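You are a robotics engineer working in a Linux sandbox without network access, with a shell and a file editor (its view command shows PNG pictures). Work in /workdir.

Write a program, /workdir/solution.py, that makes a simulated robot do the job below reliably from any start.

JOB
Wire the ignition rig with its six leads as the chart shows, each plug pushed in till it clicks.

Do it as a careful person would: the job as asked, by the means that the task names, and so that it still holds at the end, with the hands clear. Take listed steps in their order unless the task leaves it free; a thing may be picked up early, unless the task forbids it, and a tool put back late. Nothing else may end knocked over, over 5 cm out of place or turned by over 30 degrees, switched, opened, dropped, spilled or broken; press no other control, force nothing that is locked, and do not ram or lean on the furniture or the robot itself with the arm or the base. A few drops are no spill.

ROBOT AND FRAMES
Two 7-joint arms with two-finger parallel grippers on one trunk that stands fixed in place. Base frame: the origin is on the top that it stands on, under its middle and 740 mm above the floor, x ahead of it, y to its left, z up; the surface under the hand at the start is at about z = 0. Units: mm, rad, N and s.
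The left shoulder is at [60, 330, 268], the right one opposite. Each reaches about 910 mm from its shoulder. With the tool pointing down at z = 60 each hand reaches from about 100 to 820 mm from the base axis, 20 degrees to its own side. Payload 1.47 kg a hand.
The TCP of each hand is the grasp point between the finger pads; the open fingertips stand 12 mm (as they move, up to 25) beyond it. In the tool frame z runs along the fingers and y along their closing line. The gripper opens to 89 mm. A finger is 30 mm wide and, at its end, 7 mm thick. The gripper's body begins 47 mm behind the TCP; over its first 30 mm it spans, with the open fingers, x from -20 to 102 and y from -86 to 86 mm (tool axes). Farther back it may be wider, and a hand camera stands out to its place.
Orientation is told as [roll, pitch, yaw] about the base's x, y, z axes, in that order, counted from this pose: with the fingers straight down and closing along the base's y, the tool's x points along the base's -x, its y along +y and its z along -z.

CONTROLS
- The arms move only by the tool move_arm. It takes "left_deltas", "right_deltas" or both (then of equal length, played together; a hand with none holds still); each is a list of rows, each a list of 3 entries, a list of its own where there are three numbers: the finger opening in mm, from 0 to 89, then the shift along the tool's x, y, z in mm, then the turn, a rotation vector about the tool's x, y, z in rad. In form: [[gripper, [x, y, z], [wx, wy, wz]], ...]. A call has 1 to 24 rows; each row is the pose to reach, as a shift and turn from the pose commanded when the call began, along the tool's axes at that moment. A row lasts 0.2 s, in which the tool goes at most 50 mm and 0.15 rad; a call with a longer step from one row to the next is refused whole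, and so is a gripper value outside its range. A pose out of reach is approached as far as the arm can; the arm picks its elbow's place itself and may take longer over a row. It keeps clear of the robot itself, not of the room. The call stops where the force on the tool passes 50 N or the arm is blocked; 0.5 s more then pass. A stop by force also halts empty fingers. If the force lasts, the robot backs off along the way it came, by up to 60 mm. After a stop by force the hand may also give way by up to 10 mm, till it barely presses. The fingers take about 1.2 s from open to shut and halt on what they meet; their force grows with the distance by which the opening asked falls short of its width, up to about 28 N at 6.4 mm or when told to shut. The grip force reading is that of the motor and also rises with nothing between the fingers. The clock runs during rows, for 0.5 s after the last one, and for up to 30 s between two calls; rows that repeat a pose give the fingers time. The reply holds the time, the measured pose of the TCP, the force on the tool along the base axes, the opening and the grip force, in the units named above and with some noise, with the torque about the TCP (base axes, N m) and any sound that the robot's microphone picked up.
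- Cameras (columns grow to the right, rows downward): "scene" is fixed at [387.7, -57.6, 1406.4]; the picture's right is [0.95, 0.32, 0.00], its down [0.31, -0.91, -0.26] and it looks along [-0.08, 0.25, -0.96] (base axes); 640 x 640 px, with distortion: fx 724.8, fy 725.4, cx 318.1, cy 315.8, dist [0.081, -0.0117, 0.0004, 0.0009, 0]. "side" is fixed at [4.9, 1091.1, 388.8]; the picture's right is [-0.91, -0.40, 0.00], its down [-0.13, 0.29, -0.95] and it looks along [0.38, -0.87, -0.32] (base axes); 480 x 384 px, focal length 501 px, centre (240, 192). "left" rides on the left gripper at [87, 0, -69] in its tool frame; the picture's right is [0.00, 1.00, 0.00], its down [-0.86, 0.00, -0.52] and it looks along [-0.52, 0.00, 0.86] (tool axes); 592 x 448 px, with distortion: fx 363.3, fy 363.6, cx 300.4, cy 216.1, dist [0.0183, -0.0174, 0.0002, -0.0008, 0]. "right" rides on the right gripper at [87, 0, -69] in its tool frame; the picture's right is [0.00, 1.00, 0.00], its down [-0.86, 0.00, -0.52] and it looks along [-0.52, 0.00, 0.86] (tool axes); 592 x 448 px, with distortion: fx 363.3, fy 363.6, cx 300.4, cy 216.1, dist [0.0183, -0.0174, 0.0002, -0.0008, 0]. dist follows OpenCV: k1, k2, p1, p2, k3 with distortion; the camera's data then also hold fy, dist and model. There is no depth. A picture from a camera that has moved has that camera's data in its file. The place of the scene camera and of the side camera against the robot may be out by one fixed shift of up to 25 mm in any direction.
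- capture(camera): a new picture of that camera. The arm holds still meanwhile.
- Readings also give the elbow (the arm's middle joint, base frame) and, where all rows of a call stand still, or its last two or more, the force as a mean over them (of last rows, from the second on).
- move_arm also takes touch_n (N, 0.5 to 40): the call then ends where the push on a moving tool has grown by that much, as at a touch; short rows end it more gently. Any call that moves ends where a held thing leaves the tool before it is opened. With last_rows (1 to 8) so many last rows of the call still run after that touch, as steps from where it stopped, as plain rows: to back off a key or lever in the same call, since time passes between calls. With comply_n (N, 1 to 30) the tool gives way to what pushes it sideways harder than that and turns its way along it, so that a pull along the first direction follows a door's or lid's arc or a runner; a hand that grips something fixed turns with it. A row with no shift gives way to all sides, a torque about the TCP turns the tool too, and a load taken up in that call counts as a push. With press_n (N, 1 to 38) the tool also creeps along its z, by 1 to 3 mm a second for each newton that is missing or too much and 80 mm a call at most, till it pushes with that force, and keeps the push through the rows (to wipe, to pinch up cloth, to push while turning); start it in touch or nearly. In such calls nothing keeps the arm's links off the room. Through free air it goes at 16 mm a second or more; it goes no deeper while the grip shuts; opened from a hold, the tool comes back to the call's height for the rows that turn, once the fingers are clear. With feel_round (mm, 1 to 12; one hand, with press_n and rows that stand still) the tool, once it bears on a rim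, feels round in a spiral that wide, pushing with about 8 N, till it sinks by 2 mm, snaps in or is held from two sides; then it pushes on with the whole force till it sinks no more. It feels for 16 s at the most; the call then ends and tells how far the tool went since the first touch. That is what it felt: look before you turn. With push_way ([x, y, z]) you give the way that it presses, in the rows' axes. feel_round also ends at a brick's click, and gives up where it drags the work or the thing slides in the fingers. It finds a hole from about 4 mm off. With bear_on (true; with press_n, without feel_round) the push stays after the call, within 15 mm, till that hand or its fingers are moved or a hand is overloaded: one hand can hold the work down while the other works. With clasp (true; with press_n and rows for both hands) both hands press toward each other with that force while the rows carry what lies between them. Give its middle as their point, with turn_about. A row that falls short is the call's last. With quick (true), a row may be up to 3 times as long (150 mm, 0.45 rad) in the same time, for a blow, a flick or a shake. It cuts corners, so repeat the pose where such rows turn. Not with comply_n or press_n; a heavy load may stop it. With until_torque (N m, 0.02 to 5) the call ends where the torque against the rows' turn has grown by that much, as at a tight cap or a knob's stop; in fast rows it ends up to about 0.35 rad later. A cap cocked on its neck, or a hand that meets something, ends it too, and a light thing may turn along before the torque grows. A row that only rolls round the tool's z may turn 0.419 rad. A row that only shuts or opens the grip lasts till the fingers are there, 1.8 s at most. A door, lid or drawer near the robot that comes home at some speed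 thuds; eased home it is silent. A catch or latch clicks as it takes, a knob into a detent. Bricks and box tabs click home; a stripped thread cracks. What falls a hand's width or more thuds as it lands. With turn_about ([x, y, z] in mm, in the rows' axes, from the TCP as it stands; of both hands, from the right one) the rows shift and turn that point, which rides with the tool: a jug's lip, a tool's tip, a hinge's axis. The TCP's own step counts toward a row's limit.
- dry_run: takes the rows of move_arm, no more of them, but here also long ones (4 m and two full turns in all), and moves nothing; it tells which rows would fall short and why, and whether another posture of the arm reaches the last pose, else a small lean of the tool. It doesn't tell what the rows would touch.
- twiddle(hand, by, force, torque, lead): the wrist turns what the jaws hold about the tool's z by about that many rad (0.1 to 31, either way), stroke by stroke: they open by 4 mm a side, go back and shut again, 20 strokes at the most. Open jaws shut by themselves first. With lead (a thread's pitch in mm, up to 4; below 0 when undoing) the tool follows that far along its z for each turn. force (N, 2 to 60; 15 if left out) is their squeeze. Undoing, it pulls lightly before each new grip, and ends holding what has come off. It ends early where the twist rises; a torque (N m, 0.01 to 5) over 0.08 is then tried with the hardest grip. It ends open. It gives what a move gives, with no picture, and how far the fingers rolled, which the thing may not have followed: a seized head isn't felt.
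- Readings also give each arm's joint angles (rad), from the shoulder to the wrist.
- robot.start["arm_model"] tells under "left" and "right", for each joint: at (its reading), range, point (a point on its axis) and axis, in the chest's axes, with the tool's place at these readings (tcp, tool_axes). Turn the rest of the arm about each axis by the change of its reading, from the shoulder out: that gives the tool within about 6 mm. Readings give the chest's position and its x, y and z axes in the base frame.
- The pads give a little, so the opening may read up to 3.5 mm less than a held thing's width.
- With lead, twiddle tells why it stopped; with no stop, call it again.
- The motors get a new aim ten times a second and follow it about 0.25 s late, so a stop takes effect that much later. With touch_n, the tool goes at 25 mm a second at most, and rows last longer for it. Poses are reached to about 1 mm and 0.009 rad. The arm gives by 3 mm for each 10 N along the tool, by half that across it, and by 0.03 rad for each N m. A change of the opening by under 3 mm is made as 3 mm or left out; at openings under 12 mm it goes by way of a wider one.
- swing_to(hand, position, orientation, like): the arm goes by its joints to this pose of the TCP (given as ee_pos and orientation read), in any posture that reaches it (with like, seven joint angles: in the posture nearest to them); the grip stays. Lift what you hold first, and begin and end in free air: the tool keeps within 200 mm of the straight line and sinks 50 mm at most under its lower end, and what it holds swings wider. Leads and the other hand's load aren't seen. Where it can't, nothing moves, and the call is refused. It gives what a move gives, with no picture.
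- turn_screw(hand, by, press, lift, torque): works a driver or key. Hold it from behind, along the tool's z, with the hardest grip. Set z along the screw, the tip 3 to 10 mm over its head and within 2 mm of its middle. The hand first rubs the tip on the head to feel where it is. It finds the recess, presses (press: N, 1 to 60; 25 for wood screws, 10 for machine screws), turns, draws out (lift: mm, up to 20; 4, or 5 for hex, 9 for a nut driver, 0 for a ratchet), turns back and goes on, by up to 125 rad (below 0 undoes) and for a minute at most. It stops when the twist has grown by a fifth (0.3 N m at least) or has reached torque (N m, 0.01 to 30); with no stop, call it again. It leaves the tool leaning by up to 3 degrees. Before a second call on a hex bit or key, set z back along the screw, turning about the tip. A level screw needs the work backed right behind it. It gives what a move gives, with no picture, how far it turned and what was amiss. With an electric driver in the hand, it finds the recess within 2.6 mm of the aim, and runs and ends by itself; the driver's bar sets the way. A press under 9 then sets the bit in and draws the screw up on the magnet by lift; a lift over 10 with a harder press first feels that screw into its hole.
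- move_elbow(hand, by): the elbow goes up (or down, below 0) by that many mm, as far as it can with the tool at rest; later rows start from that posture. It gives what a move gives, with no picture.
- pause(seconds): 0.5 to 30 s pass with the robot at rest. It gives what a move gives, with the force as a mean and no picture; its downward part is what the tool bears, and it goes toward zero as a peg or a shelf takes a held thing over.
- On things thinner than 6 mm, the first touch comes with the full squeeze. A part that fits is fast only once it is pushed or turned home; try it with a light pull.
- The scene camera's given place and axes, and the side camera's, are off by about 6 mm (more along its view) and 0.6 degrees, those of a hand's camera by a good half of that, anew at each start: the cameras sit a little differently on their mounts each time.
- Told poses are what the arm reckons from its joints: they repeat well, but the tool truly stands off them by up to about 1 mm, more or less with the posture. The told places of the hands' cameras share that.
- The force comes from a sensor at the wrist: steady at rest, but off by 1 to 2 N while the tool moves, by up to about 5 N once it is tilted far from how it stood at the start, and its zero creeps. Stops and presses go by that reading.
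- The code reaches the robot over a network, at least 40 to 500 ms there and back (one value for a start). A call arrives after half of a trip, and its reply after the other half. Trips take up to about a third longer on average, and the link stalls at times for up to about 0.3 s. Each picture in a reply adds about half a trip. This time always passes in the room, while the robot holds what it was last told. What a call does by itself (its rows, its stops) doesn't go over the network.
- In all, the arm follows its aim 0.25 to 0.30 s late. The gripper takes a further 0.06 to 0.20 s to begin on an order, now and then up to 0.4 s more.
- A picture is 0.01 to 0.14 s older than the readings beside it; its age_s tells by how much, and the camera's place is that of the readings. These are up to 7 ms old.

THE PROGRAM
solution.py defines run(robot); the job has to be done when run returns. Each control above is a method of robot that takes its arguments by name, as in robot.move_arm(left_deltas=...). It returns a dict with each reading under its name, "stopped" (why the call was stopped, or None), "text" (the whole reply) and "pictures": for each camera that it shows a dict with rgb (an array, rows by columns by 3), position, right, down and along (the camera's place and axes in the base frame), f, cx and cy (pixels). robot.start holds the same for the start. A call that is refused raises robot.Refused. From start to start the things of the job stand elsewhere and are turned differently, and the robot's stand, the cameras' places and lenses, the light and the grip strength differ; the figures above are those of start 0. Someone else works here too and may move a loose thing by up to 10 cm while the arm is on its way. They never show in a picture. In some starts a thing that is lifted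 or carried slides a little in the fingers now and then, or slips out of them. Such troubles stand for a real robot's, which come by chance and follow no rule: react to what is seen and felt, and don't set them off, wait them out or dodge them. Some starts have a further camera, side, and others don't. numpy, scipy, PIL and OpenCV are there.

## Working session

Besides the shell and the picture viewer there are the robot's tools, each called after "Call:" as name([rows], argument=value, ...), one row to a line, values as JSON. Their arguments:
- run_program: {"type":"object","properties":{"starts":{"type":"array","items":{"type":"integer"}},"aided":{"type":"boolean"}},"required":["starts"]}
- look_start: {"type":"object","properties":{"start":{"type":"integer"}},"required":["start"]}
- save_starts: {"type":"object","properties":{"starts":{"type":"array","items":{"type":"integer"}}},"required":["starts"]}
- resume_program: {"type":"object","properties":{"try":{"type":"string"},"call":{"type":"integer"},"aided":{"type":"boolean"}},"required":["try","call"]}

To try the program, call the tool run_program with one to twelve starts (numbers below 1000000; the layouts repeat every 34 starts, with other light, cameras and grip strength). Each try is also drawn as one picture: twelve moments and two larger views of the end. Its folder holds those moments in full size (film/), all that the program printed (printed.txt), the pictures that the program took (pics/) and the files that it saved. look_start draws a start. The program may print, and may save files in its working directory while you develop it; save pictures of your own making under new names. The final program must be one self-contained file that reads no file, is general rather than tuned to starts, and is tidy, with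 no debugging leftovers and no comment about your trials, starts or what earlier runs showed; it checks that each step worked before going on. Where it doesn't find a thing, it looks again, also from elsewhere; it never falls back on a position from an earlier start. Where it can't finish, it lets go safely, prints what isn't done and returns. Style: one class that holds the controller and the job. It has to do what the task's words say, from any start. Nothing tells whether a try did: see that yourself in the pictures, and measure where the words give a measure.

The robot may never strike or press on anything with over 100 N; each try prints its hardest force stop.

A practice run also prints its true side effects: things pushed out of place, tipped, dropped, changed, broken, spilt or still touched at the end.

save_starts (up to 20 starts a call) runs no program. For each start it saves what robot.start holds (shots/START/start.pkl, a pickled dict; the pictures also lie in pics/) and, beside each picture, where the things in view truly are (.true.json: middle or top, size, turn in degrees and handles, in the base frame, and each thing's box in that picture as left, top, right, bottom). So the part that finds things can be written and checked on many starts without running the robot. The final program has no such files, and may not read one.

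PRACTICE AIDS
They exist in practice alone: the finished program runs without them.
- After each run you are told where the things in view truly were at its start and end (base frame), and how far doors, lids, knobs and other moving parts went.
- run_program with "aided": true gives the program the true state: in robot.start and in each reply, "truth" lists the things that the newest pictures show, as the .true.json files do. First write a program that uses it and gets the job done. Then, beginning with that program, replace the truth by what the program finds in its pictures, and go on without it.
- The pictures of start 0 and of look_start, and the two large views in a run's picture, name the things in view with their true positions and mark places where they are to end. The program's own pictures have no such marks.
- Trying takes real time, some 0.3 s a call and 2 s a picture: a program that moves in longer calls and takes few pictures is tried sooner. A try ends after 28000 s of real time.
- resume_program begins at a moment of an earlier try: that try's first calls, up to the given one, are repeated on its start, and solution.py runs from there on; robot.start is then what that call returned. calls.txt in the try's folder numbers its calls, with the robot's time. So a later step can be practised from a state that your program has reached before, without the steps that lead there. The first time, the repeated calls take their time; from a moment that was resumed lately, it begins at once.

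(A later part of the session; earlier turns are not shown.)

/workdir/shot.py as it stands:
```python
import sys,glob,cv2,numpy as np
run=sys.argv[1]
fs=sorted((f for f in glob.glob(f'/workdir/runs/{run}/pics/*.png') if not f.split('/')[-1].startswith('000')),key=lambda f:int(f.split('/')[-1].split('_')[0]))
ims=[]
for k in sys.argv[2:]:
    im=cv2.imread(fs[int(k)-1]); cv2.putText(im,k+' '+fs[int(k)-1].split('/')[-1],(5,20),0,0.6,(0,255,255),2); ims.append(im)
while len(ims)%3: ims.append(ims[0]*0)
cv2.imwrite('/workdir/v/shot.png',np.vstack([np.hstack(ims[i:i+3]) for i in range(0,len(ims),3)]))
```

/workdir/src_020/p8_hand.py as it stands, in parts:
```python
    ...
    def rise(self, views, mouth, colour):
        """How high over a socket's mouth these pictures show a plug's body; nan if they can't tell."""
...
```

```bash
cd /workdir; cat > t_end.py <<'E'
import glob,re,numpy as np
rows=[]
for d in sorted(glob.glob('runs/019_start*')+glob.glob('runs/021_start*')):
    L=[re.sub(r' +',' ',l.strip()) for l in open(d+'/printed.txt',errors='replace')]
    P=[];last={};rise=None
    for l in L:
        m=re.match(r'\S+ press (\S+) \[ ?(\S+) (\S+) (\S+) ?\]',l)
        if m: P.append((float(m[1]),float(m[4].rstrip(']')))); rise=None
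        if ' rise ' in l: rise=l
        m=re.match(r'(\S+) RESULT (\S+) True',l)
        if m and m[2]!='None': last[m[2]]=(P[-3:],rise is not None and l.split()[0]==rise.split()[0])
        if 'LIFTED' in l and '{' in l:
            for s,v in re.findall(r"'(\w+)': array\(\[([^\]]*)\]",l):
                v=[float(x) for x in v.split(',') if x.strip()]
                if s in last: rows.append((d[5:],s,*last.pop(s),np.array(v)))
rows.sort(key=lambda r:-r[2][-1][0])
print(len(rows))
for r in rows[:40]: print(r[0],r[1],r[2],r[3],r[4].round(1))
print('--- by force')
for r in sorted(rows,key=lambda r:-r[2][-1][1])[:25]: print(r[0],r[1],r[2],r[3],r[4].round(1))
E
python t_end.py
```

```text
293
021_start88 B [(6.9, 14.3), (5.8, 14.1), (3.3, 8.1)] False [nan 1.9 1.  1.4]
021_start74 1 [(3.8, 16.8), (3.6, 20.0), (2.9, 18.3)] False [nan 2.8 nan]
021_start84 B [(6.7, 10.1), (6.1, 13.4), (2.8, 8.0)] False [nan 1.  0.8 0.8]
019_start91 2 [(7.1, 12.4), (6.5, 14.5), (2.6, 7.9)] False [ nan -0.2  nan]
021_start71 B [(7.5, 15.7), (6.4, 15.4), (2.6, 9.3)] False [nan 0.5 0.4 0. ]
019_start91 C [(6.3, 11.8), (5.9, 13.6), (2.4, 8.1)] False [nan 0.4 0.5 0.5]
021_start76 switch [(5.8, 10.4), (5.2, 13.3), (2.3, 8.8)] False [1.2 0.6 0.7]
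019_start68 3 [(6.1, 10.3), (5.5, 12.0), (2.2, 8.1)] False [nan nan nan]
019_start68 switch [(6.0, 11.5), (5.7, 13.7), (2.2, 7.9)] False [0.9 0.8 1.7]
019_start92 B [(7.1, 12.4), (6.4, 14.0), (2.2, 8.0)] False [-0.   0.4  0.3  0.7]
019_start85 battery [(5.9, 11.4), (5.2, 13.8), (2.1, 7.8)] False [1.1 1.7 3.  2.5]
021_start74 3V [(5.8, 13.2), (5.4, 16.5), (2.1, 10.6)] False [nan 0.4 0.2]
021_start88 SW [(6.5, 12.9), (5.9, 15.4), (2.1, 8.9)] False [0. 0.]
019_start100 1 [(5.1, 14.0), (3.8, 12.6), (2.0, 7.8)] False [nan 2.1 nan 0.2]
019_start68 C [(5.2, 11.6), (4.5, 14.6), (2.0, 8.4)] False [nan 1.4 1.3 1.8]
019_start80 3 [(5.8, 10.7), (5.0, 13.6), (2.0, 8.0)] False [nan 0.2 nan]
019_start81 2 [(2.0, 18.5), (2.3, 19.8), (2.0, 18.4)] True [0.8 nan nan nan]
019_start85 C [(5.6, 11.5), (5.1, 16.4), (2.0, 8.1)] False [nan 0.2 1.8 0.9]
019_start91 B [(6.0, 10.2), (5.3, 13.0), (2.0, 8.2)] False [nan 0.8 1.  1.1]
019_start96 2 [(5.7, 16.5), (5.4, 16.2), (2.0, 10.1)] False [nan  1. nan nan]
021_start84 battery [(5.8, 11.3), (5.3, 13.9), (2.0, 8.2)] False [nan 1.  1.3 nan]
021_start88 4 [(5.8, 8.2), (5.4, 11.4), (2.0, 7.2)] False [nan 0.6 nan nan]
019_start100 A [(5.8, 10.8), (4.6, 12.9), (1.9, 7.9)] False [0.5 0.8 nan 1.3]
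019_start68 B [(5.3, 11.5), (4.6, 13.9), (1.9, 7.5)] False [nan 1.1 1.3 1.2]
019_start82 SW [(5.4, 11.6), (5.1, 13.5), (1.9, 10.2)] False [nan 0.3]
019_start85 2 [(5.6, 11.3), (5.1, 12.8), (1.9, 7.9)] False [nan nan nan nan]
021_start71 battery [(5.7, 10.9), (5.4, 13.1), (1.9, 7.9)] False [-0.   1.1  0.6]
021_start77 switch [(5.7, 11.3), (5.4, 13.2), (1.9, 8.3)] False [1.8 1.3 1.2 0.5]
021_start77 SW [(5.8, 10.1), (5.0, 12.6), (1.9, 7.8)] False [0.8 nan 0.9]
021_start99 2 [(5.7, 10.5), (5.2, 13.0), (1.9, 7.6)] False [nan 0.7 nan nan]
019_start100 3 [(6.3, 13.2), (5.6, 15.7), (1.8, 11.7)] False [nan 0.1 nan]
019_start91 3V [(6.3, 13.2), (5.6, 15.8), (1.8, 9.8)] False [nan -0. nan nan]
019_start91 4 [(5.6, 13.8), (4.9, 12.7), (1.8, 7.7)] False [nan nan  0.]
019_start93 C [(6.4, 15.3), (5.9, 16.7), (1.8, 10.4)] False [-0.1  0.1  0.2 -0.3]
021_start71 switch [(6.0, 10.2), (5.2, 13.3), (1.8, 7.8)] False [nan 1.6 0.1]
021_start76 1 [(5.6, 12.7), (4.6, 14.4), (1.8, 8.1)] False [nan 0.9 nan nan]
021_start77 3V [(5.5, 10.4), (4.9, 13.0), (1.8, 8.1)] False [0.9 0.7]
021_start86 B [(5.2, 12.1), (4.5, 14.4), (1.8, 7.7)] False [nan 1.3 1.1 1.3]
021_start88 2 [(5.2, 10.2), (4.9, 12.4), (1.8, 8.3)] False [nan 1.1 nan nan]
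021_start95 battery [(5.5, 11.6), (4.7, 14.6), (1.8, 8.0)] False [nan 0.6 5.8]
--- by force
019_start81 2 [(2.0, 18.5), (2.3, 19.8), (2.0, 18.4)] True [0.8 nan nan nan]
021_start74 1 [(3.8, 16.8), (3.6, 20.0), (2.9, 18.3)] False [nan 2.8 nan]
019_start82 3V [(4.4, 16.7), (4.1, 19.5), (0.3, 17.1)] False [nan 0.2]
021_start86 3 [(5.2, 15.5), (4.6, 16.6), (0.6, 13.5)] False [nan  0. nan nan]
021_start95 B [(5.0, 14.1), (4.7, 17.2), (1.0, 12.7)] False [ 0.5  0.2  0.2 -0. ]
019_start93 D [(6.2, 16.1), (5.4, 19.0), (1.5, 12.5)] False [0.3 0.1 0.2]
019_start73 B [(4.4, 15.7), (4.3, 17.9), (0.1, 12.2)] False [nan 0.8 0.7 0.4]
021_start79 3V [(5.3, 14.0), (4.9, 15.7), (1.0, 12.1)] False [ nan -0.3  0.8]
019_start100 3 [(6.3, 13.2), (5.6, 15.7), (1.8, 11.7)] False [nan 0.1 nan]
019_start91 SW [(5.2, 13.0), (2.6, 8.4), (0.8, 11.7)] False [ 0.3 -0.1]
021_start84 B [(5.9, 14.5), (2.5, 10.3), (0.7, 11.7)] False [-0.4 -0.3 -0.   0.4]
021_start77 3 [(4.9, 14.2), (2.6, 10.3), (0.9, 11.6)] False [-0.1  nan  nan]
019_start82 D [(4.9, 15.0), (4.8, 16.6), (0.4, 11.6)] False [ nan -0.2  nan]
021_start88 3 [(4.4, 14.0), (4.1, 16.0), (0.1, 11.6)] False [ nan -0.1  nan  nan]
021_start71 A [(6.3, 16.5), (5.5, 17.2), (1.6, 11.4)] False [0.3 1.2 nan 0. ]
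019_start96 A [(5.5, 16.1), (4.5, 18.8), (0.8, 11.4)] False [nan 0.3 1.5]
021_start99 4 [(5.5, 19.1), (4.7, 19.5), (0.7, 11.3)] False [nan  0. nan nan]
021_start79 switch [(4.3, 14.3), (4.1, 15.5), (0.4, 11.2)] False [-0.1  0.1  0. ]
021_start74 4 [(5.1, 15.4), (4.4, 17.8), (0.1, 11.1)] False [nan 0.9 nan]
021_start71 3 [(5.7, 17.1), (4.3, 17.6), (-0.1, 11.0)] False [nan 0.1]
019_start73 3 [(5.1, 14.7), (4.8, 16.7), (0.7, 10.9)] False [nan 0.1 nan]
019_start70 C [(4.9, 13.3), (4.3, 14.8), (0.4, 10.8)] False [nan 0.5 0.1 0.1]
019_start92 battery [(4.6, 14.2), (3.4, 8.9), (0.8, 10.7)] False [1.  0.6 nan 0.5]
021_start74 3V [(5.8, 13.2), (5.4, 16.5), (2.1, 10.6)] False [nan 0.4 0.2]
019_start82 3 [(4.7, 14.4), (4.6, 16.8), (1.1, 10.6)] False [nan 0.1 0.1 nan]
```

```bash
cd /workdir; awk '($1>=614 && $1<=750)' runs/021_start76/printed.txt | sed 's/  */ /g' | grep -v -E ' (swing|refined|cord|seated|stop:|press) ' | cut -c1-130 | head -70; echo; awk '($1>=829 && $1<=993)' runs/021_start76/printed.txt | sed 's/  */ /g' | grep -E ' (rise|AGAIN|RAKE|heard|in hand|shoulder|lane) ' | cut -c1-130;  echo; awk '($1>=1131 && $1<=1375)' runs/021_start69/printed.txt | sed 's/  */ /g' | grep -E ' (rise|AGAIN|RAKE|heard|in hand|shoulder|lane) ' | cut -c1-130
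```

```text
 614.0 plug red [-200.8 262.9 6.8] az 173 pitch -2 support 0.92
 614.0 plan left red [-201. 263. 7.] to 3V slant 45 lean 0 twist -90 back 24 height 141 cost 5.7 (hold 1.0)
 639.6 seen 45 [-0.24 -0. -0.42] [-1.62 -0.16] support 0.86 2 pic 79
 641.5 seen 14 [-0.17 0. 0.21] [0. 0.06] support 0.90 3 pic 80
 644.2 at plug [-0.13 0.75 0.67] [ 0.3 -0.4 -0.3]
 645.5 width 13.2 28.5
 654.7 in hand [0.31 0.12 0.11] 0.62 [0.35 0.91 0.1 ] [ 1. -1.] 0.62 13.2 pic 81
 654.7 lane [ 6. -11.] [-20. 37.]
 659.1 in hand [ 0.43 0.14 -0.05] 0.64 [ 0.45 1.32 -0.07] [ 1. -1.] 0.63 13.2 pic 82
 665.1 in hand [-0.06 0.06 0.66] 0.25 [-1.18 3.95 0.52] [11. 0.] 0.24 13.2 pic 83
 665.1 socket [ 0.41 -0.55 0.4 ] 4
 668.5 probe (0, 0) depth 1.7 [-1.8 -0.05 -0.4 ]
 674.7 rise [0. 0. 0.] 0.00 1 pic 84 []
 674.7 AGAIN False
 676.4 RAKE [array([ 6., -11., 2.]), array([-20., 37., 4.])] 0
 684.4 in hand [0.25 0.01 0.79] 0.29 [ 0.3 -0.22 0.94] [-0. 1.] 0.28 13.2 pic 85
 684.4 socket [ 0.41 -0.55 0.4 ] 4
 687.7 probe (0, 0) depth 3.1 [ 0.2 -1.08 0.24]
 694.7 rise [0. 0. 0.] 0.00 1 pic 86 []
 694.7 AGAIN False
 696.4 RAKE [array([ 0., -6., 2.]), array([-2., 42., 7.])] 0
 704.0 in hand [-0.38 0.08 0.82] 0.29 [-0.7 -0.65 1.13] [-1. 1.] 0.29 12.9 pic 87
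 704.0 socket [ 0.41 -0.55 0.4 ] 4
 707.7 probe (0, 0) depth 3.6 [ 0.6 -0.28 0.14]
 713.9 heard snap
 714.7 rise [0. 0. 0.] 0.00 1 pic 88 []
 714.7 AGAIN True
 716.4 heard pop
 716.4 RAKE [array([18., -2., 2.]), array([-60., 7., 2.])] 2
 727.5 in hand [-0.88 0.15 0.75] 0.32 [-1.08 -0.7 0.93] [-1. 1.] 0.33 13.2 pic 89
 727.5 socket [ 0.41 -0.55 0.4 ] 4
 731.3 probe (0, 0) depth 3.0 [-2. 0.12 0.19]
 738.3 rise [0. 0. 0.] 0.00 1 pic 90 []
 738.3 AGAIN False
 740.0 RAKE [array([16., 8., 2.]), array([-53., -28., 4.])] 0
 749.9 in hand [-0.74 0.17 1.09] 0.21 [-0.86 0.71 1.37] [-0. 1.] 0.24 13.2 pic 91
 749.9 RESULT 3V False 13.2

 866.6 in hand [0.03 0.15 0.23] 0.48 [-0.15 1.98 0.22] [-2. -0.] 0.54 14.0 pic 104
 866.6 lane [ 6. -11.] [-20. 37.]
 870.4 in hand [0.36 0.2 0.23] 0.47 [-0.08 0.06 0.26] [-6. -0.] 0.53 14.0 pic 105
 876.4 in hand [0.19 0.33 0.54] 0.45 [-3.52 -6.63 0.59] [-34. 0.] 0.45 14.0 pic 106
 886.9 rise [ 0.48 -0.04 3.39] 0.20 1 pic 107 []
 886.9 AGAIN False
 888.6 RAKE [array([ 6., -11., 2.]), array([-20., 37., 4.])] 0
 896.6 in hand [-0.37 0.11 0.34] 0.28 [-3.14 5.25 0.3 ] [ 2. -0.] 0.48 13.7 pic 108
 906.2 rise [ 0.41 -0.06 2.96] 0.29 1 pic 109 []
 906.2 AGAIN False
 908.0 RAKE [array([ 0., -6., 2.]), array([-2., 42., 7.])] 0
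 915.7 in hand [-0.67 0.07 0.31] 0.30 [-3.12 2.21 0.25] [-1. -0.] 0.48 13.2 pic 110
 925.3 rise [ 0.52 -0.06 3.86] 0.24 1 pic 111 []
 925.3 AGAIN False
 927.1 RAKE [array([18., -2., 2.]), array([-60., 7., 2.])] 2
 938.1 in hand [-0.51 0.1 0.34] 0.29 [-0.69 -0.66 0.72] [-22. 1.] 0.35 13.2 pic 112
 947.8 rise [ 0.37 -0.05 1.54] 0.24 1 pic 113 []
 947.8 AGAIN False
 949.5 RAKE [array([16., 8., 2.]), array([-53., -28., 7.])] 0
 959.5 in hand [-0.72 0.09 0.54] 0.29 [-3.4 4.61 0.45] [ 2. -0.] 0.47 13.2 pic 114
 970.6 rise [ 0.04 -0.02 -1.75] 0.25 1 pic 115 []
 970.6 AGAIN False
 972.4 RAKE [array([-18., 2., 2.]), array([60., -7., 4.])] 0
 982.3 in hand [-0.54 0.11 0.71] 0.31 [-3.36 2.71 0.64] [0. 0.] 0.43 13.2 pic 116
 992.0 rise [ 0.23 -0.03 1.75] 0.30 1 pic 117 []
 992.0 AGAIN False

1178.3 in hand [ 0.03 0.21 -0.21] 0.48 [-0.17 1.79 -0.19] [2. 0.] 0.49 13.2 pic 139
1178.3 lane [18. -1.] [-60. 4.]
1182.8 in hand [-0.02 0.13 0.08] 0.60 [-0.14 0.84 0.07] [ 0. -0.] 0.60 13.2 pic 140
1190.1 in hand [ 0.07 0.1 -0.14] 0.56 [-0.01 0.8 -0.16] [ 1. -0.] 0.56 13.2 pic 141
1214.5 rise [-0.12 0.41 2.51] 0.47 1 pic 142 []
1214.5 AGAIN False
1216.5 RAKE [array([18., -1., 2.]), array([-60., 4., 2.])] 2
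1227.8 in hand [-0.96 -0.13 -0.18] 0.37 [-1.39 2.1 -0.25] [ 2. -0.] 0.35 13.2 pic 143
1251.7 rise [0.03 0.46 1.24] 0.57 1 pic 144 []
1251.7 AGAIN False
1253.6 RAKE [array([-18., 1., 2.]), array([60., -4., 2.])] 4
1266.1 in hand [-1.59 -0.27 -0.29] 0.55 [-1.71 -0.11 -0.3 ] [-1. -0.] 0.54 12.7 pic 145
1289.8 rise [-0.09 0.47 2.04] 0.56 1 pic 146 []
1289.8 AGAIN False
1291.8 RAKE [array([-5., 3., 2.]), array([ 40., -27., 7.])] 0
1300.0 in hand [-2.55 -0.5 0.09] 0.39 [-3.11 5.4 2.23] [8. 3.] 0.35 12.7 pic 147
1315.8 rise [-0.03 0.06 2.41] 0.58 1 pic 148 []
1315.8 AGAIN False
1317.8 RAKE [array([-11., -4., 2.]), array([56., 21., 2.])] 4
1329.7 in hand [-2.65 -0.58 -0.31] 0.50 [-2.91 -1.23 -0.31] [-3. -0.] 0.54 12.7 pic 149
1345.0 rise [ 0.02 -0.09 5.56] 0.43 1 pic 150 []
1345.0 AGAIN False
1347.0 RAKE [array([-4., -4., 2.]), array([38., 39., 2.])] 0
1356.0 in hand [-0.51 -0.06 -0.3 ] 0.28 [-3.16 0.55 -0.41] [ 0. -0.] 0.57 13.2 pic 151
1374.4 rise [ 0.04 -0.02 1.53] 0.41 1 pic 152 []
1374.4 AGAIN False
```

```bash
cd /workdir; python shot.py 021_start76 83 84 88 106 107 113; cp v/shot.png v/shot1.png; python shot.py 021_start69 141 142 144 146 148 152; python - <<'E'
import cv2,numpy as np
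cv2.imwrite('/workdir/v/shot.png',np.vstack([cv2.imread('/workdir/v/shot1.png'),cv2.imread('/workdir/v/shot.png')]))
E
awk '($1>=866 && $1<=926)' runs/021_start76/printed.txt | sed 's/  */ /g' | grep -E ' (press|probe|AGAIN) ' | cut -c1-130; awk '($1>=1190 && $1<=1252)' runs/021_start69/printed.txt | sed 's/  */ /g' | grep -E ' (press|probe|AGAIN) ' | cut -c1-130
```

```text
 879.9 probe (0, 0) depth 1.9 [-2.8 -0.85 -0.76]
 879.9 press 1.8 [-0.9 -0.7 2.8] [ 50. -38.] [0. 0.]
 880.7 press 1.4 [-1.4 -0.4 5.9] [ 47. -51.] [0. 0.]
 881.5 press 0.2 [-1.4 -0.2 7.6] [27. 12.] [0. 0.]
 882.2 press -0.0 [-2. 1.3 10.1] [ 62. -33.] [0. 0.]
 882.2 press 6.3 [-2. 1.3 10.1] [ 62. -33.] [0. 0.]
 883.0 press 5.9 [-2.3 0.2 15.2] [ 53. -28.] [0. 0.]
 883.8 press 5.5 [-1. 0.9 18.1] [ 64. -14.] [0. 0.]
 884.6 press 4.1 [-0.5 0.5 17.3] [62. 9.] [0. 0.]
 885.4 press 3.5 [-0.7 0.7 19.7] [ 59. -19.] [0. 0.]
 886.1 press 2.6 [-0.6 0.7 20.8] [ 84. -30.] [0. 0.]
 886.9 AGAIN False
 900.7 probe (0, 0) depth 5.4 [-2.3 -0.52 0.5 ]
 900.7 press 4.6 [ 0.4 -0.6 2.3] [ 5. 37.] [0. 0.]
 901.5 press 4.3 [0. 1.2 6.3] [-18. 16.] [0. 0.]
 902.3 press 3.8 [-0.7 -0.2 8.2] [ 2. -10.] [0. 0.]
 903.1 press 3.3 [-1.1 1.2 11.8] [ 16. -11.] [0. 0.]
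 903.8 press 3.0 [-1.5 1.2 15.2] [34. 10.] [0. 0.]
 904.6 press 2.8 [-2.5 0. 19. ] [ 80. -47.] [0. 0.]
 905.4 press 2.1 [-2.9 1.4 21. ] [ 99. -61.] [0. 0.]
 906.2 AGAIN False
 919.9 probe (0, 0) depth 5.7 [-2.7 -0.1 0.02]
 919.9 press 4.3 [ 0. -0.1 2.7] [34. 9.] [0. 0.]
 920.7 press 4.0 [-0.3 0. 6.2] [19. 32.] [0. 0.]
 921.4 press 3.2 [-0.9 1.4 8. ] [23. 1.] [0. 0.]
 922.2 press 2.8 [-2. 0. 12.3] [ 86. -60.] [0. 0.]
 923.0 press 2.4 [-2.4 1.6 16. ] [106. -61.] [0. 0.]
 923.8 press 2.3 [-3. 1.8 19.1] [ 79. -69.] [0. 0.]
 924.6 press 2.2 [-1.2 0.7 22.1] [114. -66.] [0. 0.]
 925.3 AGAIN False
1193.2 probe (0, 0) depth -0.2 [ 0.5 -0.1 0.1]
1198.1 probe (-2.2, 0) depth 6.2 [ 2.2 0.4 -0.09]
1198.1 press 8.8 [ 0.4 0.1 -2.2] [-36. -44.] [0. 0.]
1199.5 press 8.8 [2.8 0.2 2.1] [-7. 50.] [-0.7 -0.9]
1200.9 press 7.4 [0.3 0.3 3. ] [-10. -11.] [-0.9 0.1]
1202.3 press 7.0 [ 0.2 -1.4 4.6] [ -7. -80.] [-1.1 -0.1]
1203.7 press 6.6 [0.4 0.6 6. ] [-39. -5.] [-1.2 -1.7]
1205.1 press 6.3 [-1.5 0.1 11.9] [ 54. -46.] [-2. -1.8]
1206.5 press 5.9 [-0.3 0.5 14.3] [37. 32.] [-0.9 -2.7]
1207.9 press 4.6 [ 0. 0.8 15.7] [ 6. 25.] [-0.2 -2.1]
1209.4 press 2.7 [-0.1 1.1 15.1] [-22. -56.] [-0. -1.5]
1210.8 press 2.5 [ 0.2 0.1 15.3] [11. -4.] [-0.5 -2.7]
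1212.2 press 2.5 [ 0.2 -0.1 17.3] [12. 47.] [-0.3 -2.7]
1213.6 press 1.4 [-0.9 1.2 20.1] [-21. -47.] [-0. -1.8]
1214.5 AGAIN False
1232.5 probe (0, 0) depth 7.3 [2.2 0.09 0.3 ]
1232.5 press 7.7 [ 0.1 -0.3 -2.2] [ -7. -37.] [0. 0.]
1233.9 press 7.7 [-0.4 0.6 3. ] [ 3. -24.] [-0.1 -0.8]
1235.3 press 6.6 [-0.7 1.1 3.2] [-60. -31.] [-0.1 -1.2]
1236.7 press 6.1 [-0.7 -0.7 6. ] [ 65. -28.] [-1.3 -1.9]
1238.1 press 5.9 [-1.3 0.7 9.2] [-16. 1.] [ 0. -2.4]
1239.5 press 5.4 [-1.4 -0.1 10.9] [-45. 12.] [-0.3 -2.4]
1240.9 press 4.0 [-1.5 0.3 13.6] [ 18. -22.] [-1.2 -2.1]
1242.4 press 3.5 [-0.9 1.6 14.8] [-14. 10.] [-0.8 -2.6]
1243.8 press 1.8 [ 0.4 0.1 14.5] [-20. 84.] [-1.1 -2.4]
1245.2 press 1.5 [-0.3 -0.1 14.4] [ 26. -76.] [-1.5 -0.7]
1246.6 press 1.4 [ 0.4 0.8 14.5] [-43. 64.] [-1. -2.2]
1248.0 press 1.0 [-0.4 -0.2 17.1] [ 71. -14.] [-1.9 -0.9]
1249.4 press 1.0 [-0.3 1.5 17.7] [-49. -17.] [-0.5 -1.2]
1250.8 press 0.6 [ 0.9 0.1 20.4] [-22. 17.] [-1.4 -1.6]
1251.7 AGAIN False
```

View /workdir/v/shot.png

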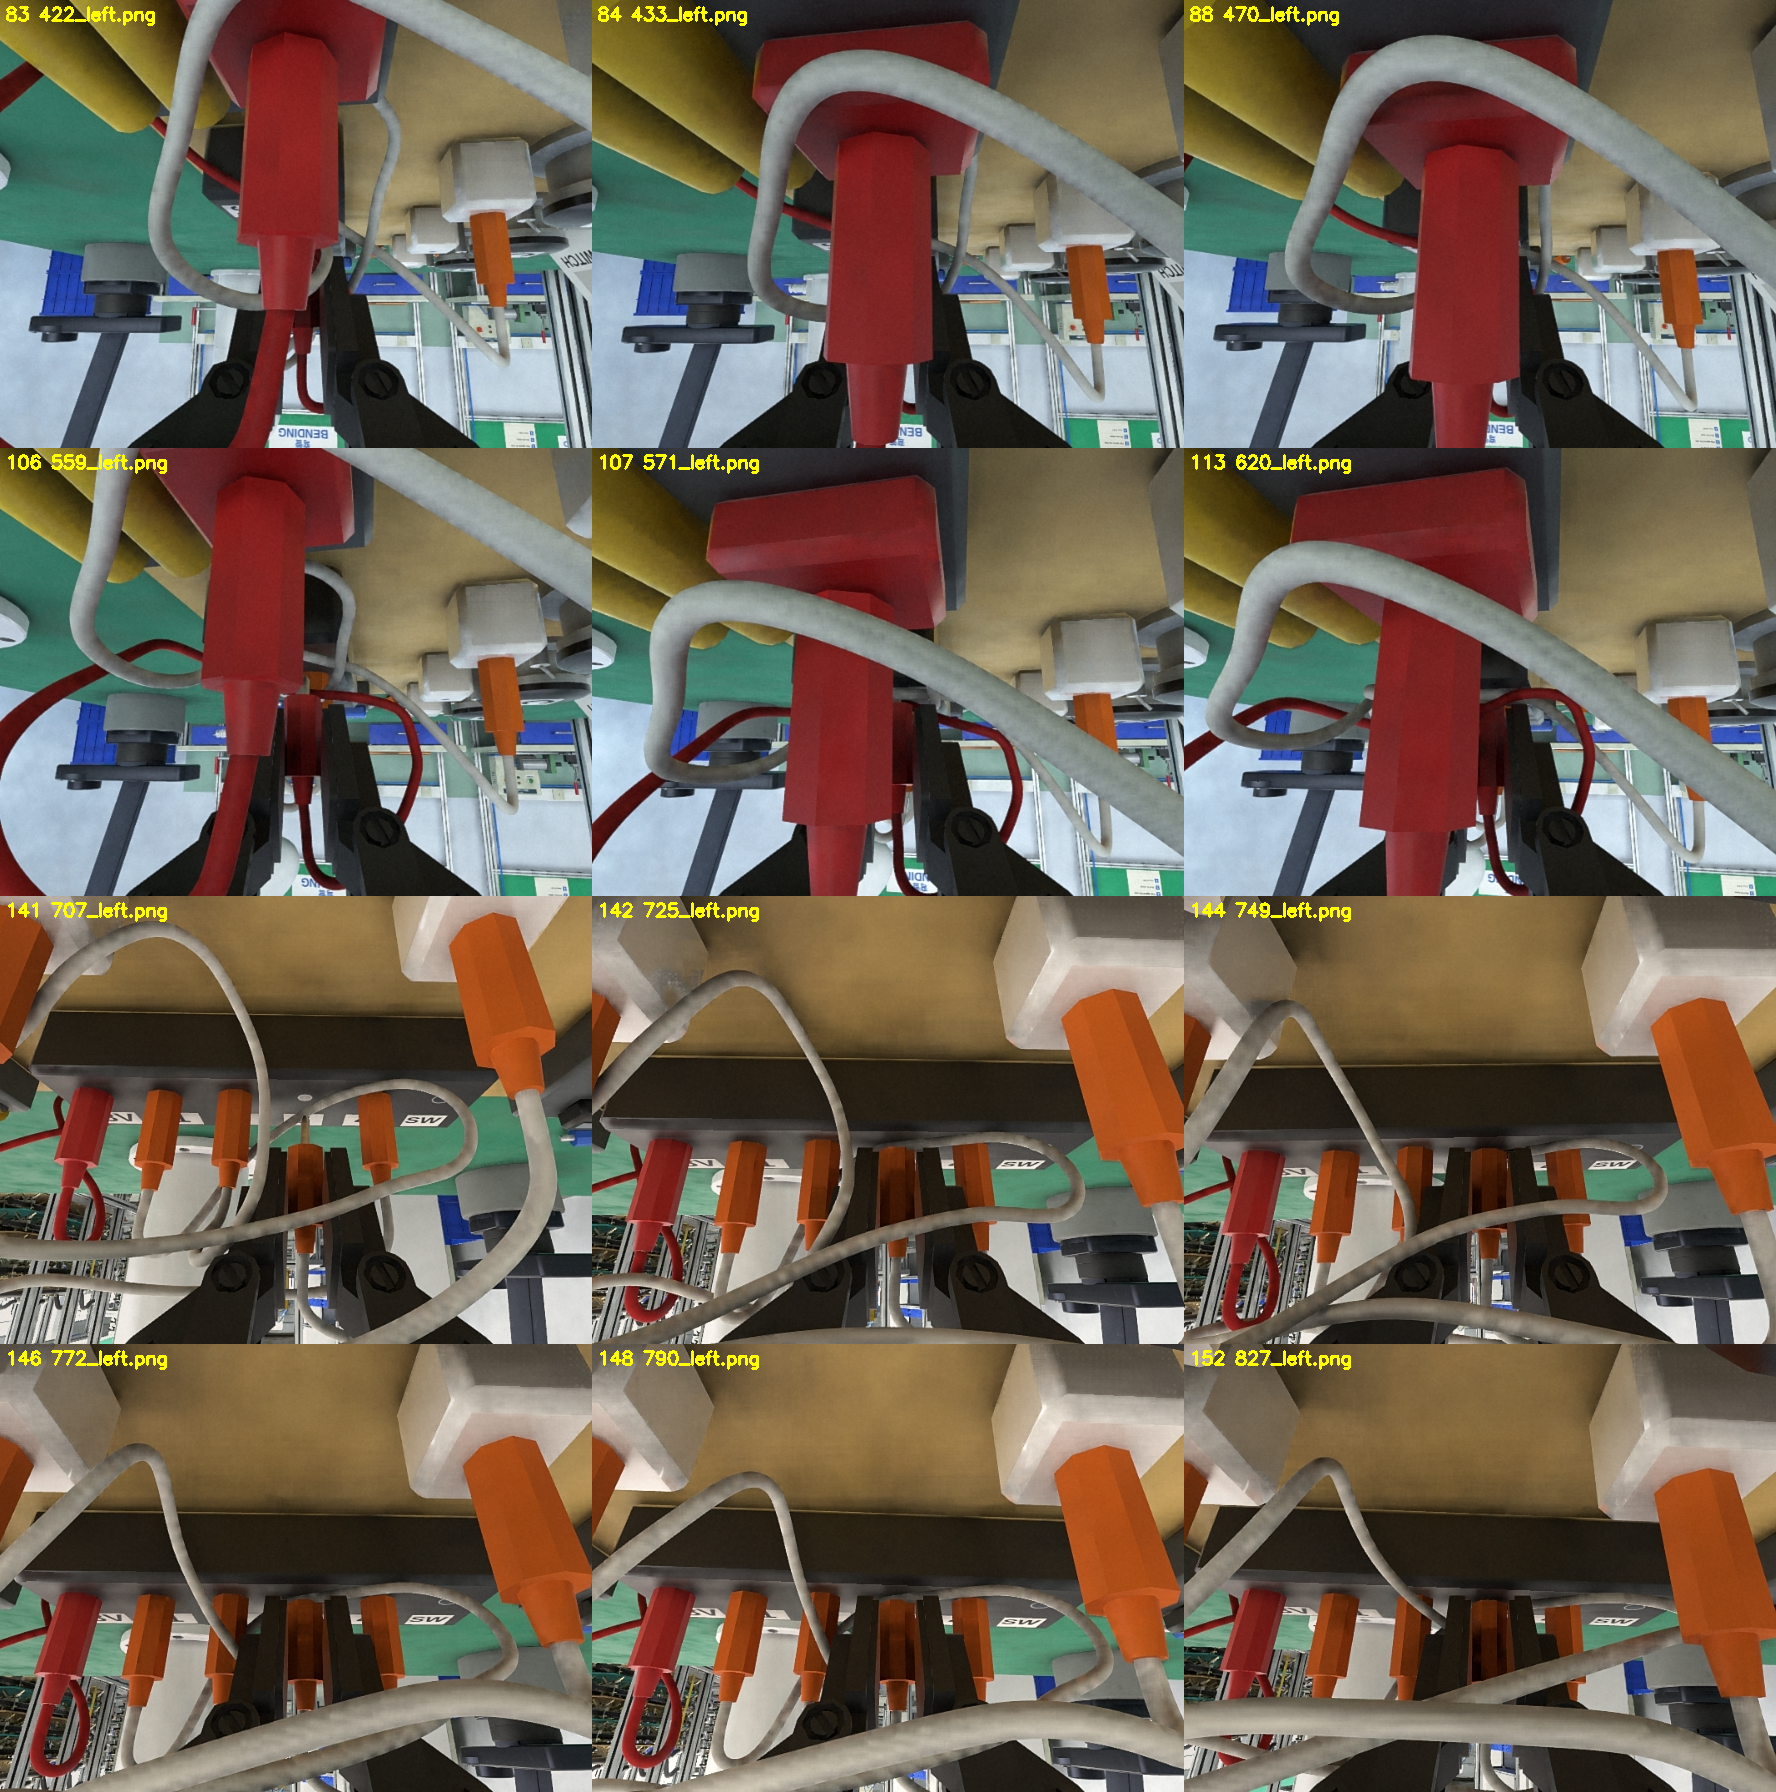

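```bash
cd /workdir; cat src/p5_arms.py; cat src_run_resume.py; cat t_call.py
```

```text
    # ------------------------------------------------- the arms and the room

    def arm_model(self, hand):
        model, chest = self.robot.start["arm_model"][hand], np.array(self.robot.start["chest position"])
        low, high = np.array(model["range"], float).T
        return Item(at=np.array(model["at"]), low=low, high=high, points=np.array(model["point"]) + chest,
                    axes=self.unit(model["axis"]), tcp=np.array(model["tcp"]) + chest,
                    tool=Rotation.from_matrix(np.array(model["tool_axes"]).T).as_matrix())

    def joints(self, hand):
        return np.array(self.state[hand + "_joint angles"], float)

    def pose(self, hand):
        """The measured place and axes (as columns) of a hand's TCP."""
        turned = Rotation.from_euler("xyz", self.state[hand + "_orientation"]).as_matrix()
        return np.array(self.state[hand + "_ee_pos"], float), turned @ TOOL_AT_REST

    def chain(self, hand, q):
        """The tool's pose and the joints' axes for one posture or an array of them."""
        model = self.models[hand]
        turn, shift = np.broadcast_to(np.eye(3), q.shape[:-1] + (3, 3)), 0.0
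        points, axes = [], []
        for i in range(7):
            points.append(turn @ model.points[i] + shift)
            axes.append(turn @ model.axes[i])
            angle, cross = (q[..., i] - model.at[i])[..., None, None], np.cross(np.eye(3), model.axes[i])
            turn = turn @ (np.eye(3) + np.sin(angle) * cross + (1 - np.cos(angle)) * (cross @ cross))
            shift = points[-1] - turn @ model.points[i]
        return Item(tcp=turn @ model.tcp + shift, tool=turn @ model.tool,
                    points=np.stack(points, -2), axes=np.stack(axes, -2))

    def follow(self, hand, q, position, tool, steps):
        """Takes postures to these poses by the least motion; also tells which got there."""
        model = self.models[hand]
        for _ in range(steps):
            arm = self.chain(hand, q)
            miss = np.concatenate([(position - arm.tcp) / 300, np.cross(arm.tool, tool, axis=-2).sum(-1) / 2], -1)
            slopes = np.concatenate([np.cross(arm.axes, arm.tcp[..., None, :] - arm.points) / 300, arm.axes], -1)
            step = slopes @ np.linalg.solve(slopes.swapaxes(-1, -2) @ slopes + 1e-3 * np.eye(6), miss[..., None])
            step = step[..., 0] / np.maximum(abs(step).max(-2) / 0.5, 1)
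            q = np.clip(q + step, model.low, model.high)
        return q, (np.linalg.norm(miss, axis=-1) < 0.02) & ((arm.tool * tool).sum((-1, -2)) > 2)

    def joint_room(self, hand, q):
        """How far a posture is from the ends of its joints and from the stretched arm."""
        model = self.models[hand]
        return np.minimum(np.minimum(q - model.low, model.high - q).min(-1), q[..., 3] - 0.55)

    def balls(self, hand, q, opening):
        """The arm (nine balls from the shoulder on) and then the hand, as centres and radii."""
        arm = self.chain(hand, q)
        shoulder, elbow, wrist = (arm.points[..., i, :] for i in (1, 3, 5))
        links = [shoulder + share * (elbow - shoulder) for share in (0, 0.35, 0.68, 1)]
        links += [wrist - back * self.models[hand].axes[0, 2] * arm.axes[..., 4, :] for back in (290, 195, 100, 0)]
        links.append(arm.tcp - 235 * arm.tool[..., 2])
        own = HAND_BALLS[:, :3] + HAND_BALLS[:, 4:] * [0, opening / 2, 0]
        centres = np.concatenate([np.stack(links, -2), arm.tcp[..., None, :] + own @ arm.tool.swapaxes(-1, -2)], -2)
        return centres, np.r_[85, 80, 75, 90, 70, 65, 65, 62, 55, HAND_BALLS[:, 3]]

    def room_gap(self, points):
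        """How far points are from the back of the bench, the chart, the mast and the arms' columns."""
        chart, wider = (np.array([135, 0, 0, np.pi / 6]), 140) if self.chart is None else (self.chart, 3)
        foot, frame = self.chart_frame(chart)
        sheet = (points - foot) @ frame.T
        beyond = np.stack([abs(sheet[..., 0]) - CHART_SIZE[0] / 2 - wider, sheet[..., 2] - 3, points[..., 2] - 275], -1)
        gaps = [BACK_X - self.to_rig(points)[..., 0], self.box_gap(beyond, -np.inf, 0)]
        gaps += [self.rod_gap(points, *rod) for rod in MAST]
        gaps += [self.rod_gap(points, arm.points[0] * [1, 1, 0], arm.points[0], 58) for arm in self.models.values()]
        return np.min(gaps, 0)

    def cord_top(self):
        return min(max([110 if self.seated else 85] + [cord.points[:, 2].max() for cord in self.cords]), 150)

    def clearance(self, hand, q, opening, flying=False, other=None):
        """The least gap of an arm to the room, to itself and to the other arm.

        A flying hand also has to stay over the table, the rig and the cords; else the links alone."""
        centres, radii = self.balls(hand, q, opening)
        gaps = self.room_gap(centres[..., 2:, :]) - radii[2:]
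        gaps[..., 0] = np.maximum(gaps[..., 0], 30)
        low = slice(2, None if flying else 9)
        top = self.cord_top() if flying else 80
        corner = np.array([*BOARD, top]) + (40 * flying, 40 * flying, 0)
        below = np.minimum(self.box_gap(self.to_rig(centres[..., low, :]), -corner, corner),
                           centres[..., low, 2] - 50 * flying) - radii[low]
        own = np.linalg.norm(centres[..., 7:, None, :] - centres[..., None, :3, :], axis=-1)
        own -= radii[7:, None] + radii[:3]
        fellow = HANDS[hand == "left"]
        places, sizes = self.balls(fellow, self.joints(fellow) if other is None else other, WIDE_OPEN)
        apart = (centres ** 2).sum(-1)[..., None] + (places ** 2).sum(-1) - 2 * centres @ places.T
        apart = np.sqrt(np.maximum(apart, 0)) - radii[:, None] - sizes
        return np.min([gaps.min(-1), below.min(-1), own.min((-1, -2)) + 10, apart.min((-1, -2)) - 35], 0)

    def postures(self, hand, positions, tools):
        """Postures that reach these poses with the elbow up, and the index of the pose for each."""
        offset = positions - 200 * tools[..., 2] - self.models[hand].points[0]
        seeds = np.array([(-0.8 * swivel, -0.1, swivel, 2.0, roll, bend, spin)
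                          for swivel, roll, bend in ((0, 0, 1.3), (-0.6, -0.9, 1.2), (0.6, 0.9, 1.2),
                                                     (0.6, -0.9, 1.2), (-0.6, 0.9, 1.2))
                          for spin in (-2.0, 0.0, 2.0)])
        q = np.tile(seeds, (len(positions), 1, 1))
        q[..., 0] += self.models[hand].axes[0, 2] * np.arctan2(offset[:, 1], offset[:, 0])[:, None]
        index = np.repeat(np.arange(len(positions)), len(seeds))
        q, reached = self.follow(hand, q.reshape(-1, 7), positions[index], tools[index], 18)
        good = reached & (self.joint_room(hand, q) > 0.08) & (abs(q[:, 2]) < 1.6)
        q, index = q[good], index[good]
        kept = np.unique(np.c_[index, np.round(q[:, 2::2] / 0.7)], axis=0, return_index=True)[1]
        return q[kept], index[kept]

    def rehearse(self, hand, q, positions, tools, opening, flying=False, other=None):
        """Plays paths (an array of them, pose after pose) on the model.

        Returns each one's last posture, its least joint room and its least clearance."""
        room, postures = np.full(q.shape[:-1], np.inf), []
        for i in range(positions.shape[-2]):
            last, (q, reached) = q, self.follow(hand, q, positions[..., i, :], tools[..., i, :, :], 3)
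            smooth = reached & (abs(q - last).max(-1) < 0.7)
            room = np.minimum(room, np.where(smooth, self.joint_room(hand, q), -1))
            postures.append(q)
        gap, alive = np.full(room.shape, -1.0), room > 0
        gap[alive] = self.clearance(hand, np.stack(postures, -2)[alive], opening, flying, other).min(-1)
        return q, room, gap

    # -------------------------------------------------------------- moving

    def line(self, start, end, step=30.0, angle=0.11):
        """The poses of a straight move, without its start."""
        spin = Rotation.from_matrix(end[1] @ start[1].T).as_rotvec()
        count = int(np.ceil(max(np.linalg.norm(end[0] - start[0]) / step, np.linalg.norm(spin) / angle, 1)))
        return [(start[0] + (end[0] - start[0]) * t, self.turn(spin * t) @ start[1])
                for t in np.arange(1, count + 1) / count]

    def take_in(self, reply):
        self.state = reply
        self.heard += reply.get("heard", "")
        if reply.get("heard"): self.note("   heard", reply["heard"])  #DBG

    def force(self, hand):
        return np.array(self.state[hand + "_wrist_force"], float)

    def load(self, hand):
        """The force on a hand and the torque about its TCP, in N m."""
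        return np.array([self.force(hand), self.state[hand + "_wrist_torque"]], float)

    def rows(self, hand, poses):
        """Poses as rows of a call; the turns run on smoothly past a half turn."""
        position, tool = self.aim[hand]
        rows, last = [], np.zeros(3)
        for place, axes in poses:
            spin = Rotation.from_matrix(tool.T @ axes).as_rotvec()
            last = min(spin, spin - 2 * np.pi * self.unit(spin), key=lambda other: np.linalg.norm(other - last))
            rows.append([float(self.opening[hand]), ((place - position) @ tool).tolist(), last.tolist()])
        return rows

    def in_reach(self, hand, poses):
        reply = self.robot.dry_run(**{hand + "_deltas": self.rows(hand, poses)})
        if "short" in reply["text"]: self.note("   dry run:", reply["text"])  #DBG
        return "short" not in reply["text"]

    def play(self, hand, poses, opening=None, **options):
        """Moves a hand through poses that are a row apart; returns why it stopped, or None."""
        if opening is not None:
            self.opening[hand] = opening
        for first in range(0, len(poses), 24):
            rows = self.rows(hand, poses[first:first + 24])
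            self.take_in(self.robot.move_arm(**{hand + "_deltas": rows}, **options))
            self.aim[hand] = poses[first + len(rows) - 1]
            (position, tool), (wanted, axes) = self.pose(hand), self.aim[hand]
            short = ("commanded pose" in self.state["text"] or (tool * axes).sum() < 2.99
                     or np.linalg.norm(position - wanted) > 4 + np.linalg.norm(self.force(hand)))
            if self.state["stopped"] or short: self.note("   stop:" if "as was asked" in self.state["text"] else "   ODD STOP", [l[:40 if "as was asked" in l else 400] for l in self.state["text"].split("\n") if not l.startswith(("left_", "left j", "right_", "right j", "chest", "time", "heard"))], self.force(hand), position - wanted, self.joints(hand))  #DBG
            if self.state["stopped"] or short:
                self.aim[hand] = position, tool
                return self.state["stopped"] or "fell short"
        return None

    def move(self, hand, *ends, step=30.0, **options):
        """Moves a hand straight to one pose after another."""
        poses = [self.aim[hand]]
        for end in ends:
            poses += self.line(poses[-1], end, step)
        return self.play(hand, poses[1:], **options)

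    def shift(self, hand, by, **options):
        return self.move(hand, (self.aim[hand][0] + by, self.aim[hand][1]), **options)

    def grip(self, hand, opening):
        self.play(hand, [self.aim[hand]], opening)
        return self.state[hand + "_gripper_width"]

    def swing_gaps(self, hand, first, second):
        """The least clearance of swings from some postures to others, but for their very ends."""
        first, second = np.broadcast_arrays(first, second)
        shares = np.linspace(0, 1, 19)[:, None]
        q = first[..., None, :] + shares * (second - first)[..., None, :]
        tcp = self.chain(hand, q).tcp
        strays = np.linalg.norm(tcp - tcp[..., :1, :] - shares * (tcp[..., -1:, :] - tcp[..., :1, :]), axis=-1).max(-1)
        sinks = tcp[..., [0, -1], 2].min(-1) - tcp[..., 2].min(-1)
        gaps = self.clearance(hand, q, self.opening[hand], flying=True)
        allowed = np.minimum(gaps[..., :1] - 3 + 200 * shares[:, 0], gaps[..., -1:] - 3 + 200 * shares[::-1, 0])
        return np.where((strays < 180) & (sinks < 40), (gaps - np.minimum(allowed, 30)).min(-1), -np.inf)

    def route(self, hand, goal):
        """Postures to swing through to reach this one, with the arm clear all the way, or None."""
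        start = self.joints(hand)
        if self.swing_gaps(hand, start, goal) >= 0:
            return [goal]
        random = np.random.default_rng(0)
        shares = random.uniform(-0.25, 1.25, (240, 1)) + random.normal(0, 0.12, (240, 7))
        vias = start + np.clip(shares, 0, 1) * (goal - start)
        folded = FOLDED + random.normal(0, 0.25, (240, 7)) + vias * [1, 0, 0, 0, 0, 0, 1]
        vias += random.uniform(0, 1, (240, 1)) * (folded - vias)
        vias = vias[(self.joint_room(hand, vias) > 0.1) & (self.clearance(hand, vias, self.opening[hand], True) > 30)]
        nodes = np.r_[[start], vias, [goal]]
        lengths = np.linalg.norm(nodes[:, None] - nodes, axis=-1) + 1
        checked = np.zeros(len(nodes), bool)
        cost, before = np.r_[0, np.full(len(nodes) - 1, np.inf)], np.zeros(len(nodes), int)
        arrives = self.swing_gaps(hand, nodes, goal) >= 0
        for _ in range(30):
            rank = np.where(checked, np.inf, cost + lengths[:, -1] + 2 * ~arrives)
            here = np.argmin(rank)
            if not np.isfinite(rank[here]):
                break
            if arrives[here]:
                path = [goal]
                while here:
                    path, here = [nodes[here]] + path, before[here]
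                return path
            checked[here] = True
            better = np.flatnonzero(cost[here] + lengths[here] < cost)
            better = better[self.swing_gaps(hand, nodes[here], nodes[better]) >= 0]
            cost[better], before[better] = cost[here] + lengths[here, better], here
        return None

    def swing(self, hand, q, pose=None):
        arm = self.chain(hand, q)
        position, tool = (arm.tcp, arm.tool) if pose is None else pose
        try:
            self.take_in(self.robot.swing_to(
                hand=hand, position=position.tolist(), like=q.tolist(),
                orientation=Rotation.from_matrix(tool @ TOOL_AT_REST).as_euler("xyz").tolist()))
        except self.robot.Refused as refusal:
            self.note("   swing refused:", refusal)  #DBG
            return False
        self.note("   swing", hand, q.round(2), "off", (self.joints(hand) - q).round(2), self.state["stopped"] or "")  #DBG
        self.aim[hand] = self.pose(hand) if self.state["stopped"] else (position, tool)
        return not self.state["stopped"]

    def glide(self, hand, pose, like=None):
        """Takes the empty hand straight to a pose, if that is clear and ends near the posture like."""
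        poses = self.line(self.aim[hand], pose, 40)
        positions, tools = map(np.array, zip(*poses))
        start = self.joints(hand)[None]
        q, room, gap = self.rehearse(hand, start, positions[None], tools[None], self.opening[hand], flying=True)
        least = self.clearance(hand, np.r_[start, q], self.opening[hand], True).min() - 3
        if room[0] < 0.05 or gap[0] < min(least, 20) or (like is not None and abs(q[0] - like).max() > 0.25):
            return False
        return self.play(hand, poses) is None

    def travel(self, hand, q, pose=None):
        """Takes the empty hand to a posture (and exactly to its pose, if given)."""
        if pose is not None and self.glide(hand, pose, q):
            return True
        for _ in range(6):
            path = self.route(hand, q)
            if path is None or not self.swing(hand, path[0], pose if len(path) == 1 else None):
                if path is None: self.note("   no route", hand, self.joints(hand), q.round(2))  #DBG
                return False
            if len(path) == 1:
                return True
        return False

    def parking(self, hand):
        """The folded posture that keeps an arm farthest from the work."""
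        q = np.tile(PARKED, (25, 1))
        q[:, 0] = np.linspace(-1.9, 1.9, 25)
        centres, radii = self.balls(hand, q, WIDE_OPEN)
        work = self.from_rig([(x, y, 400) for x in (-150, 0) for y in range(-400, 401, 100)])
        away = -(1 / np.linalg.norm(centres[:, 3:11, None] - work, axis=-1) ** 4).sum((1, 2))
        gaps = (self.room_gap(centres[:, 3:]) - radii[3:]).min(-1)
        first = np.argmin(abs(q[:, 0] - self.joints(hand)[0]) + 10 * (gaps < 30))
        open_way = [gaps[min(i, first):max(i, first) + 1].min() >= 30 for i in range(len(q))]
        return q[np.argmax(np.where(open_way, away, -np.inf))]

    def park(self, hand):
        goal = np.r_[self.parked[hand][:6], np.clip(self.joints(hand)[6], -1.5, 1.5)]
        return abs(self.joints(hand) - goal)[:6].max() < 0.3 or self.travel(hand, goal)



def run(robot):
    if robot.start["time"] > 1:
        exec(open('/workdir/exp_resume.py').read(), globals())
        return experiment(robot)
    Wiring(robot).work()
import sys,glob,re
run,n=sys.argv[1:3]
caps=[(int(l.split()[0]),float(l.split()[1])) for l in open(f'/workdir/runs/{run}_start{n}/calls.txt') if l[0].isdigit() and 'capture' in l]
ks=sorted(int(f[-7:-4]) for f in glob.glob(f'/workdir/runs/{run}_start{n}/stock*'))
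for l in open(f'/workdir/runs/{run}_start{n}/printed.txt'):
    m=re.search(r'(\S+) plan (.*?) lean',l)
    if m and (len(sys.argv)<4 or f'to {sys.argv[3]} ' in l):
        k=max(k for k in ks if caps[k-1][1]<=float(m[1])+0.8); print(n,m[1],m[2],'stock',k,'call',caps[k-1])
```

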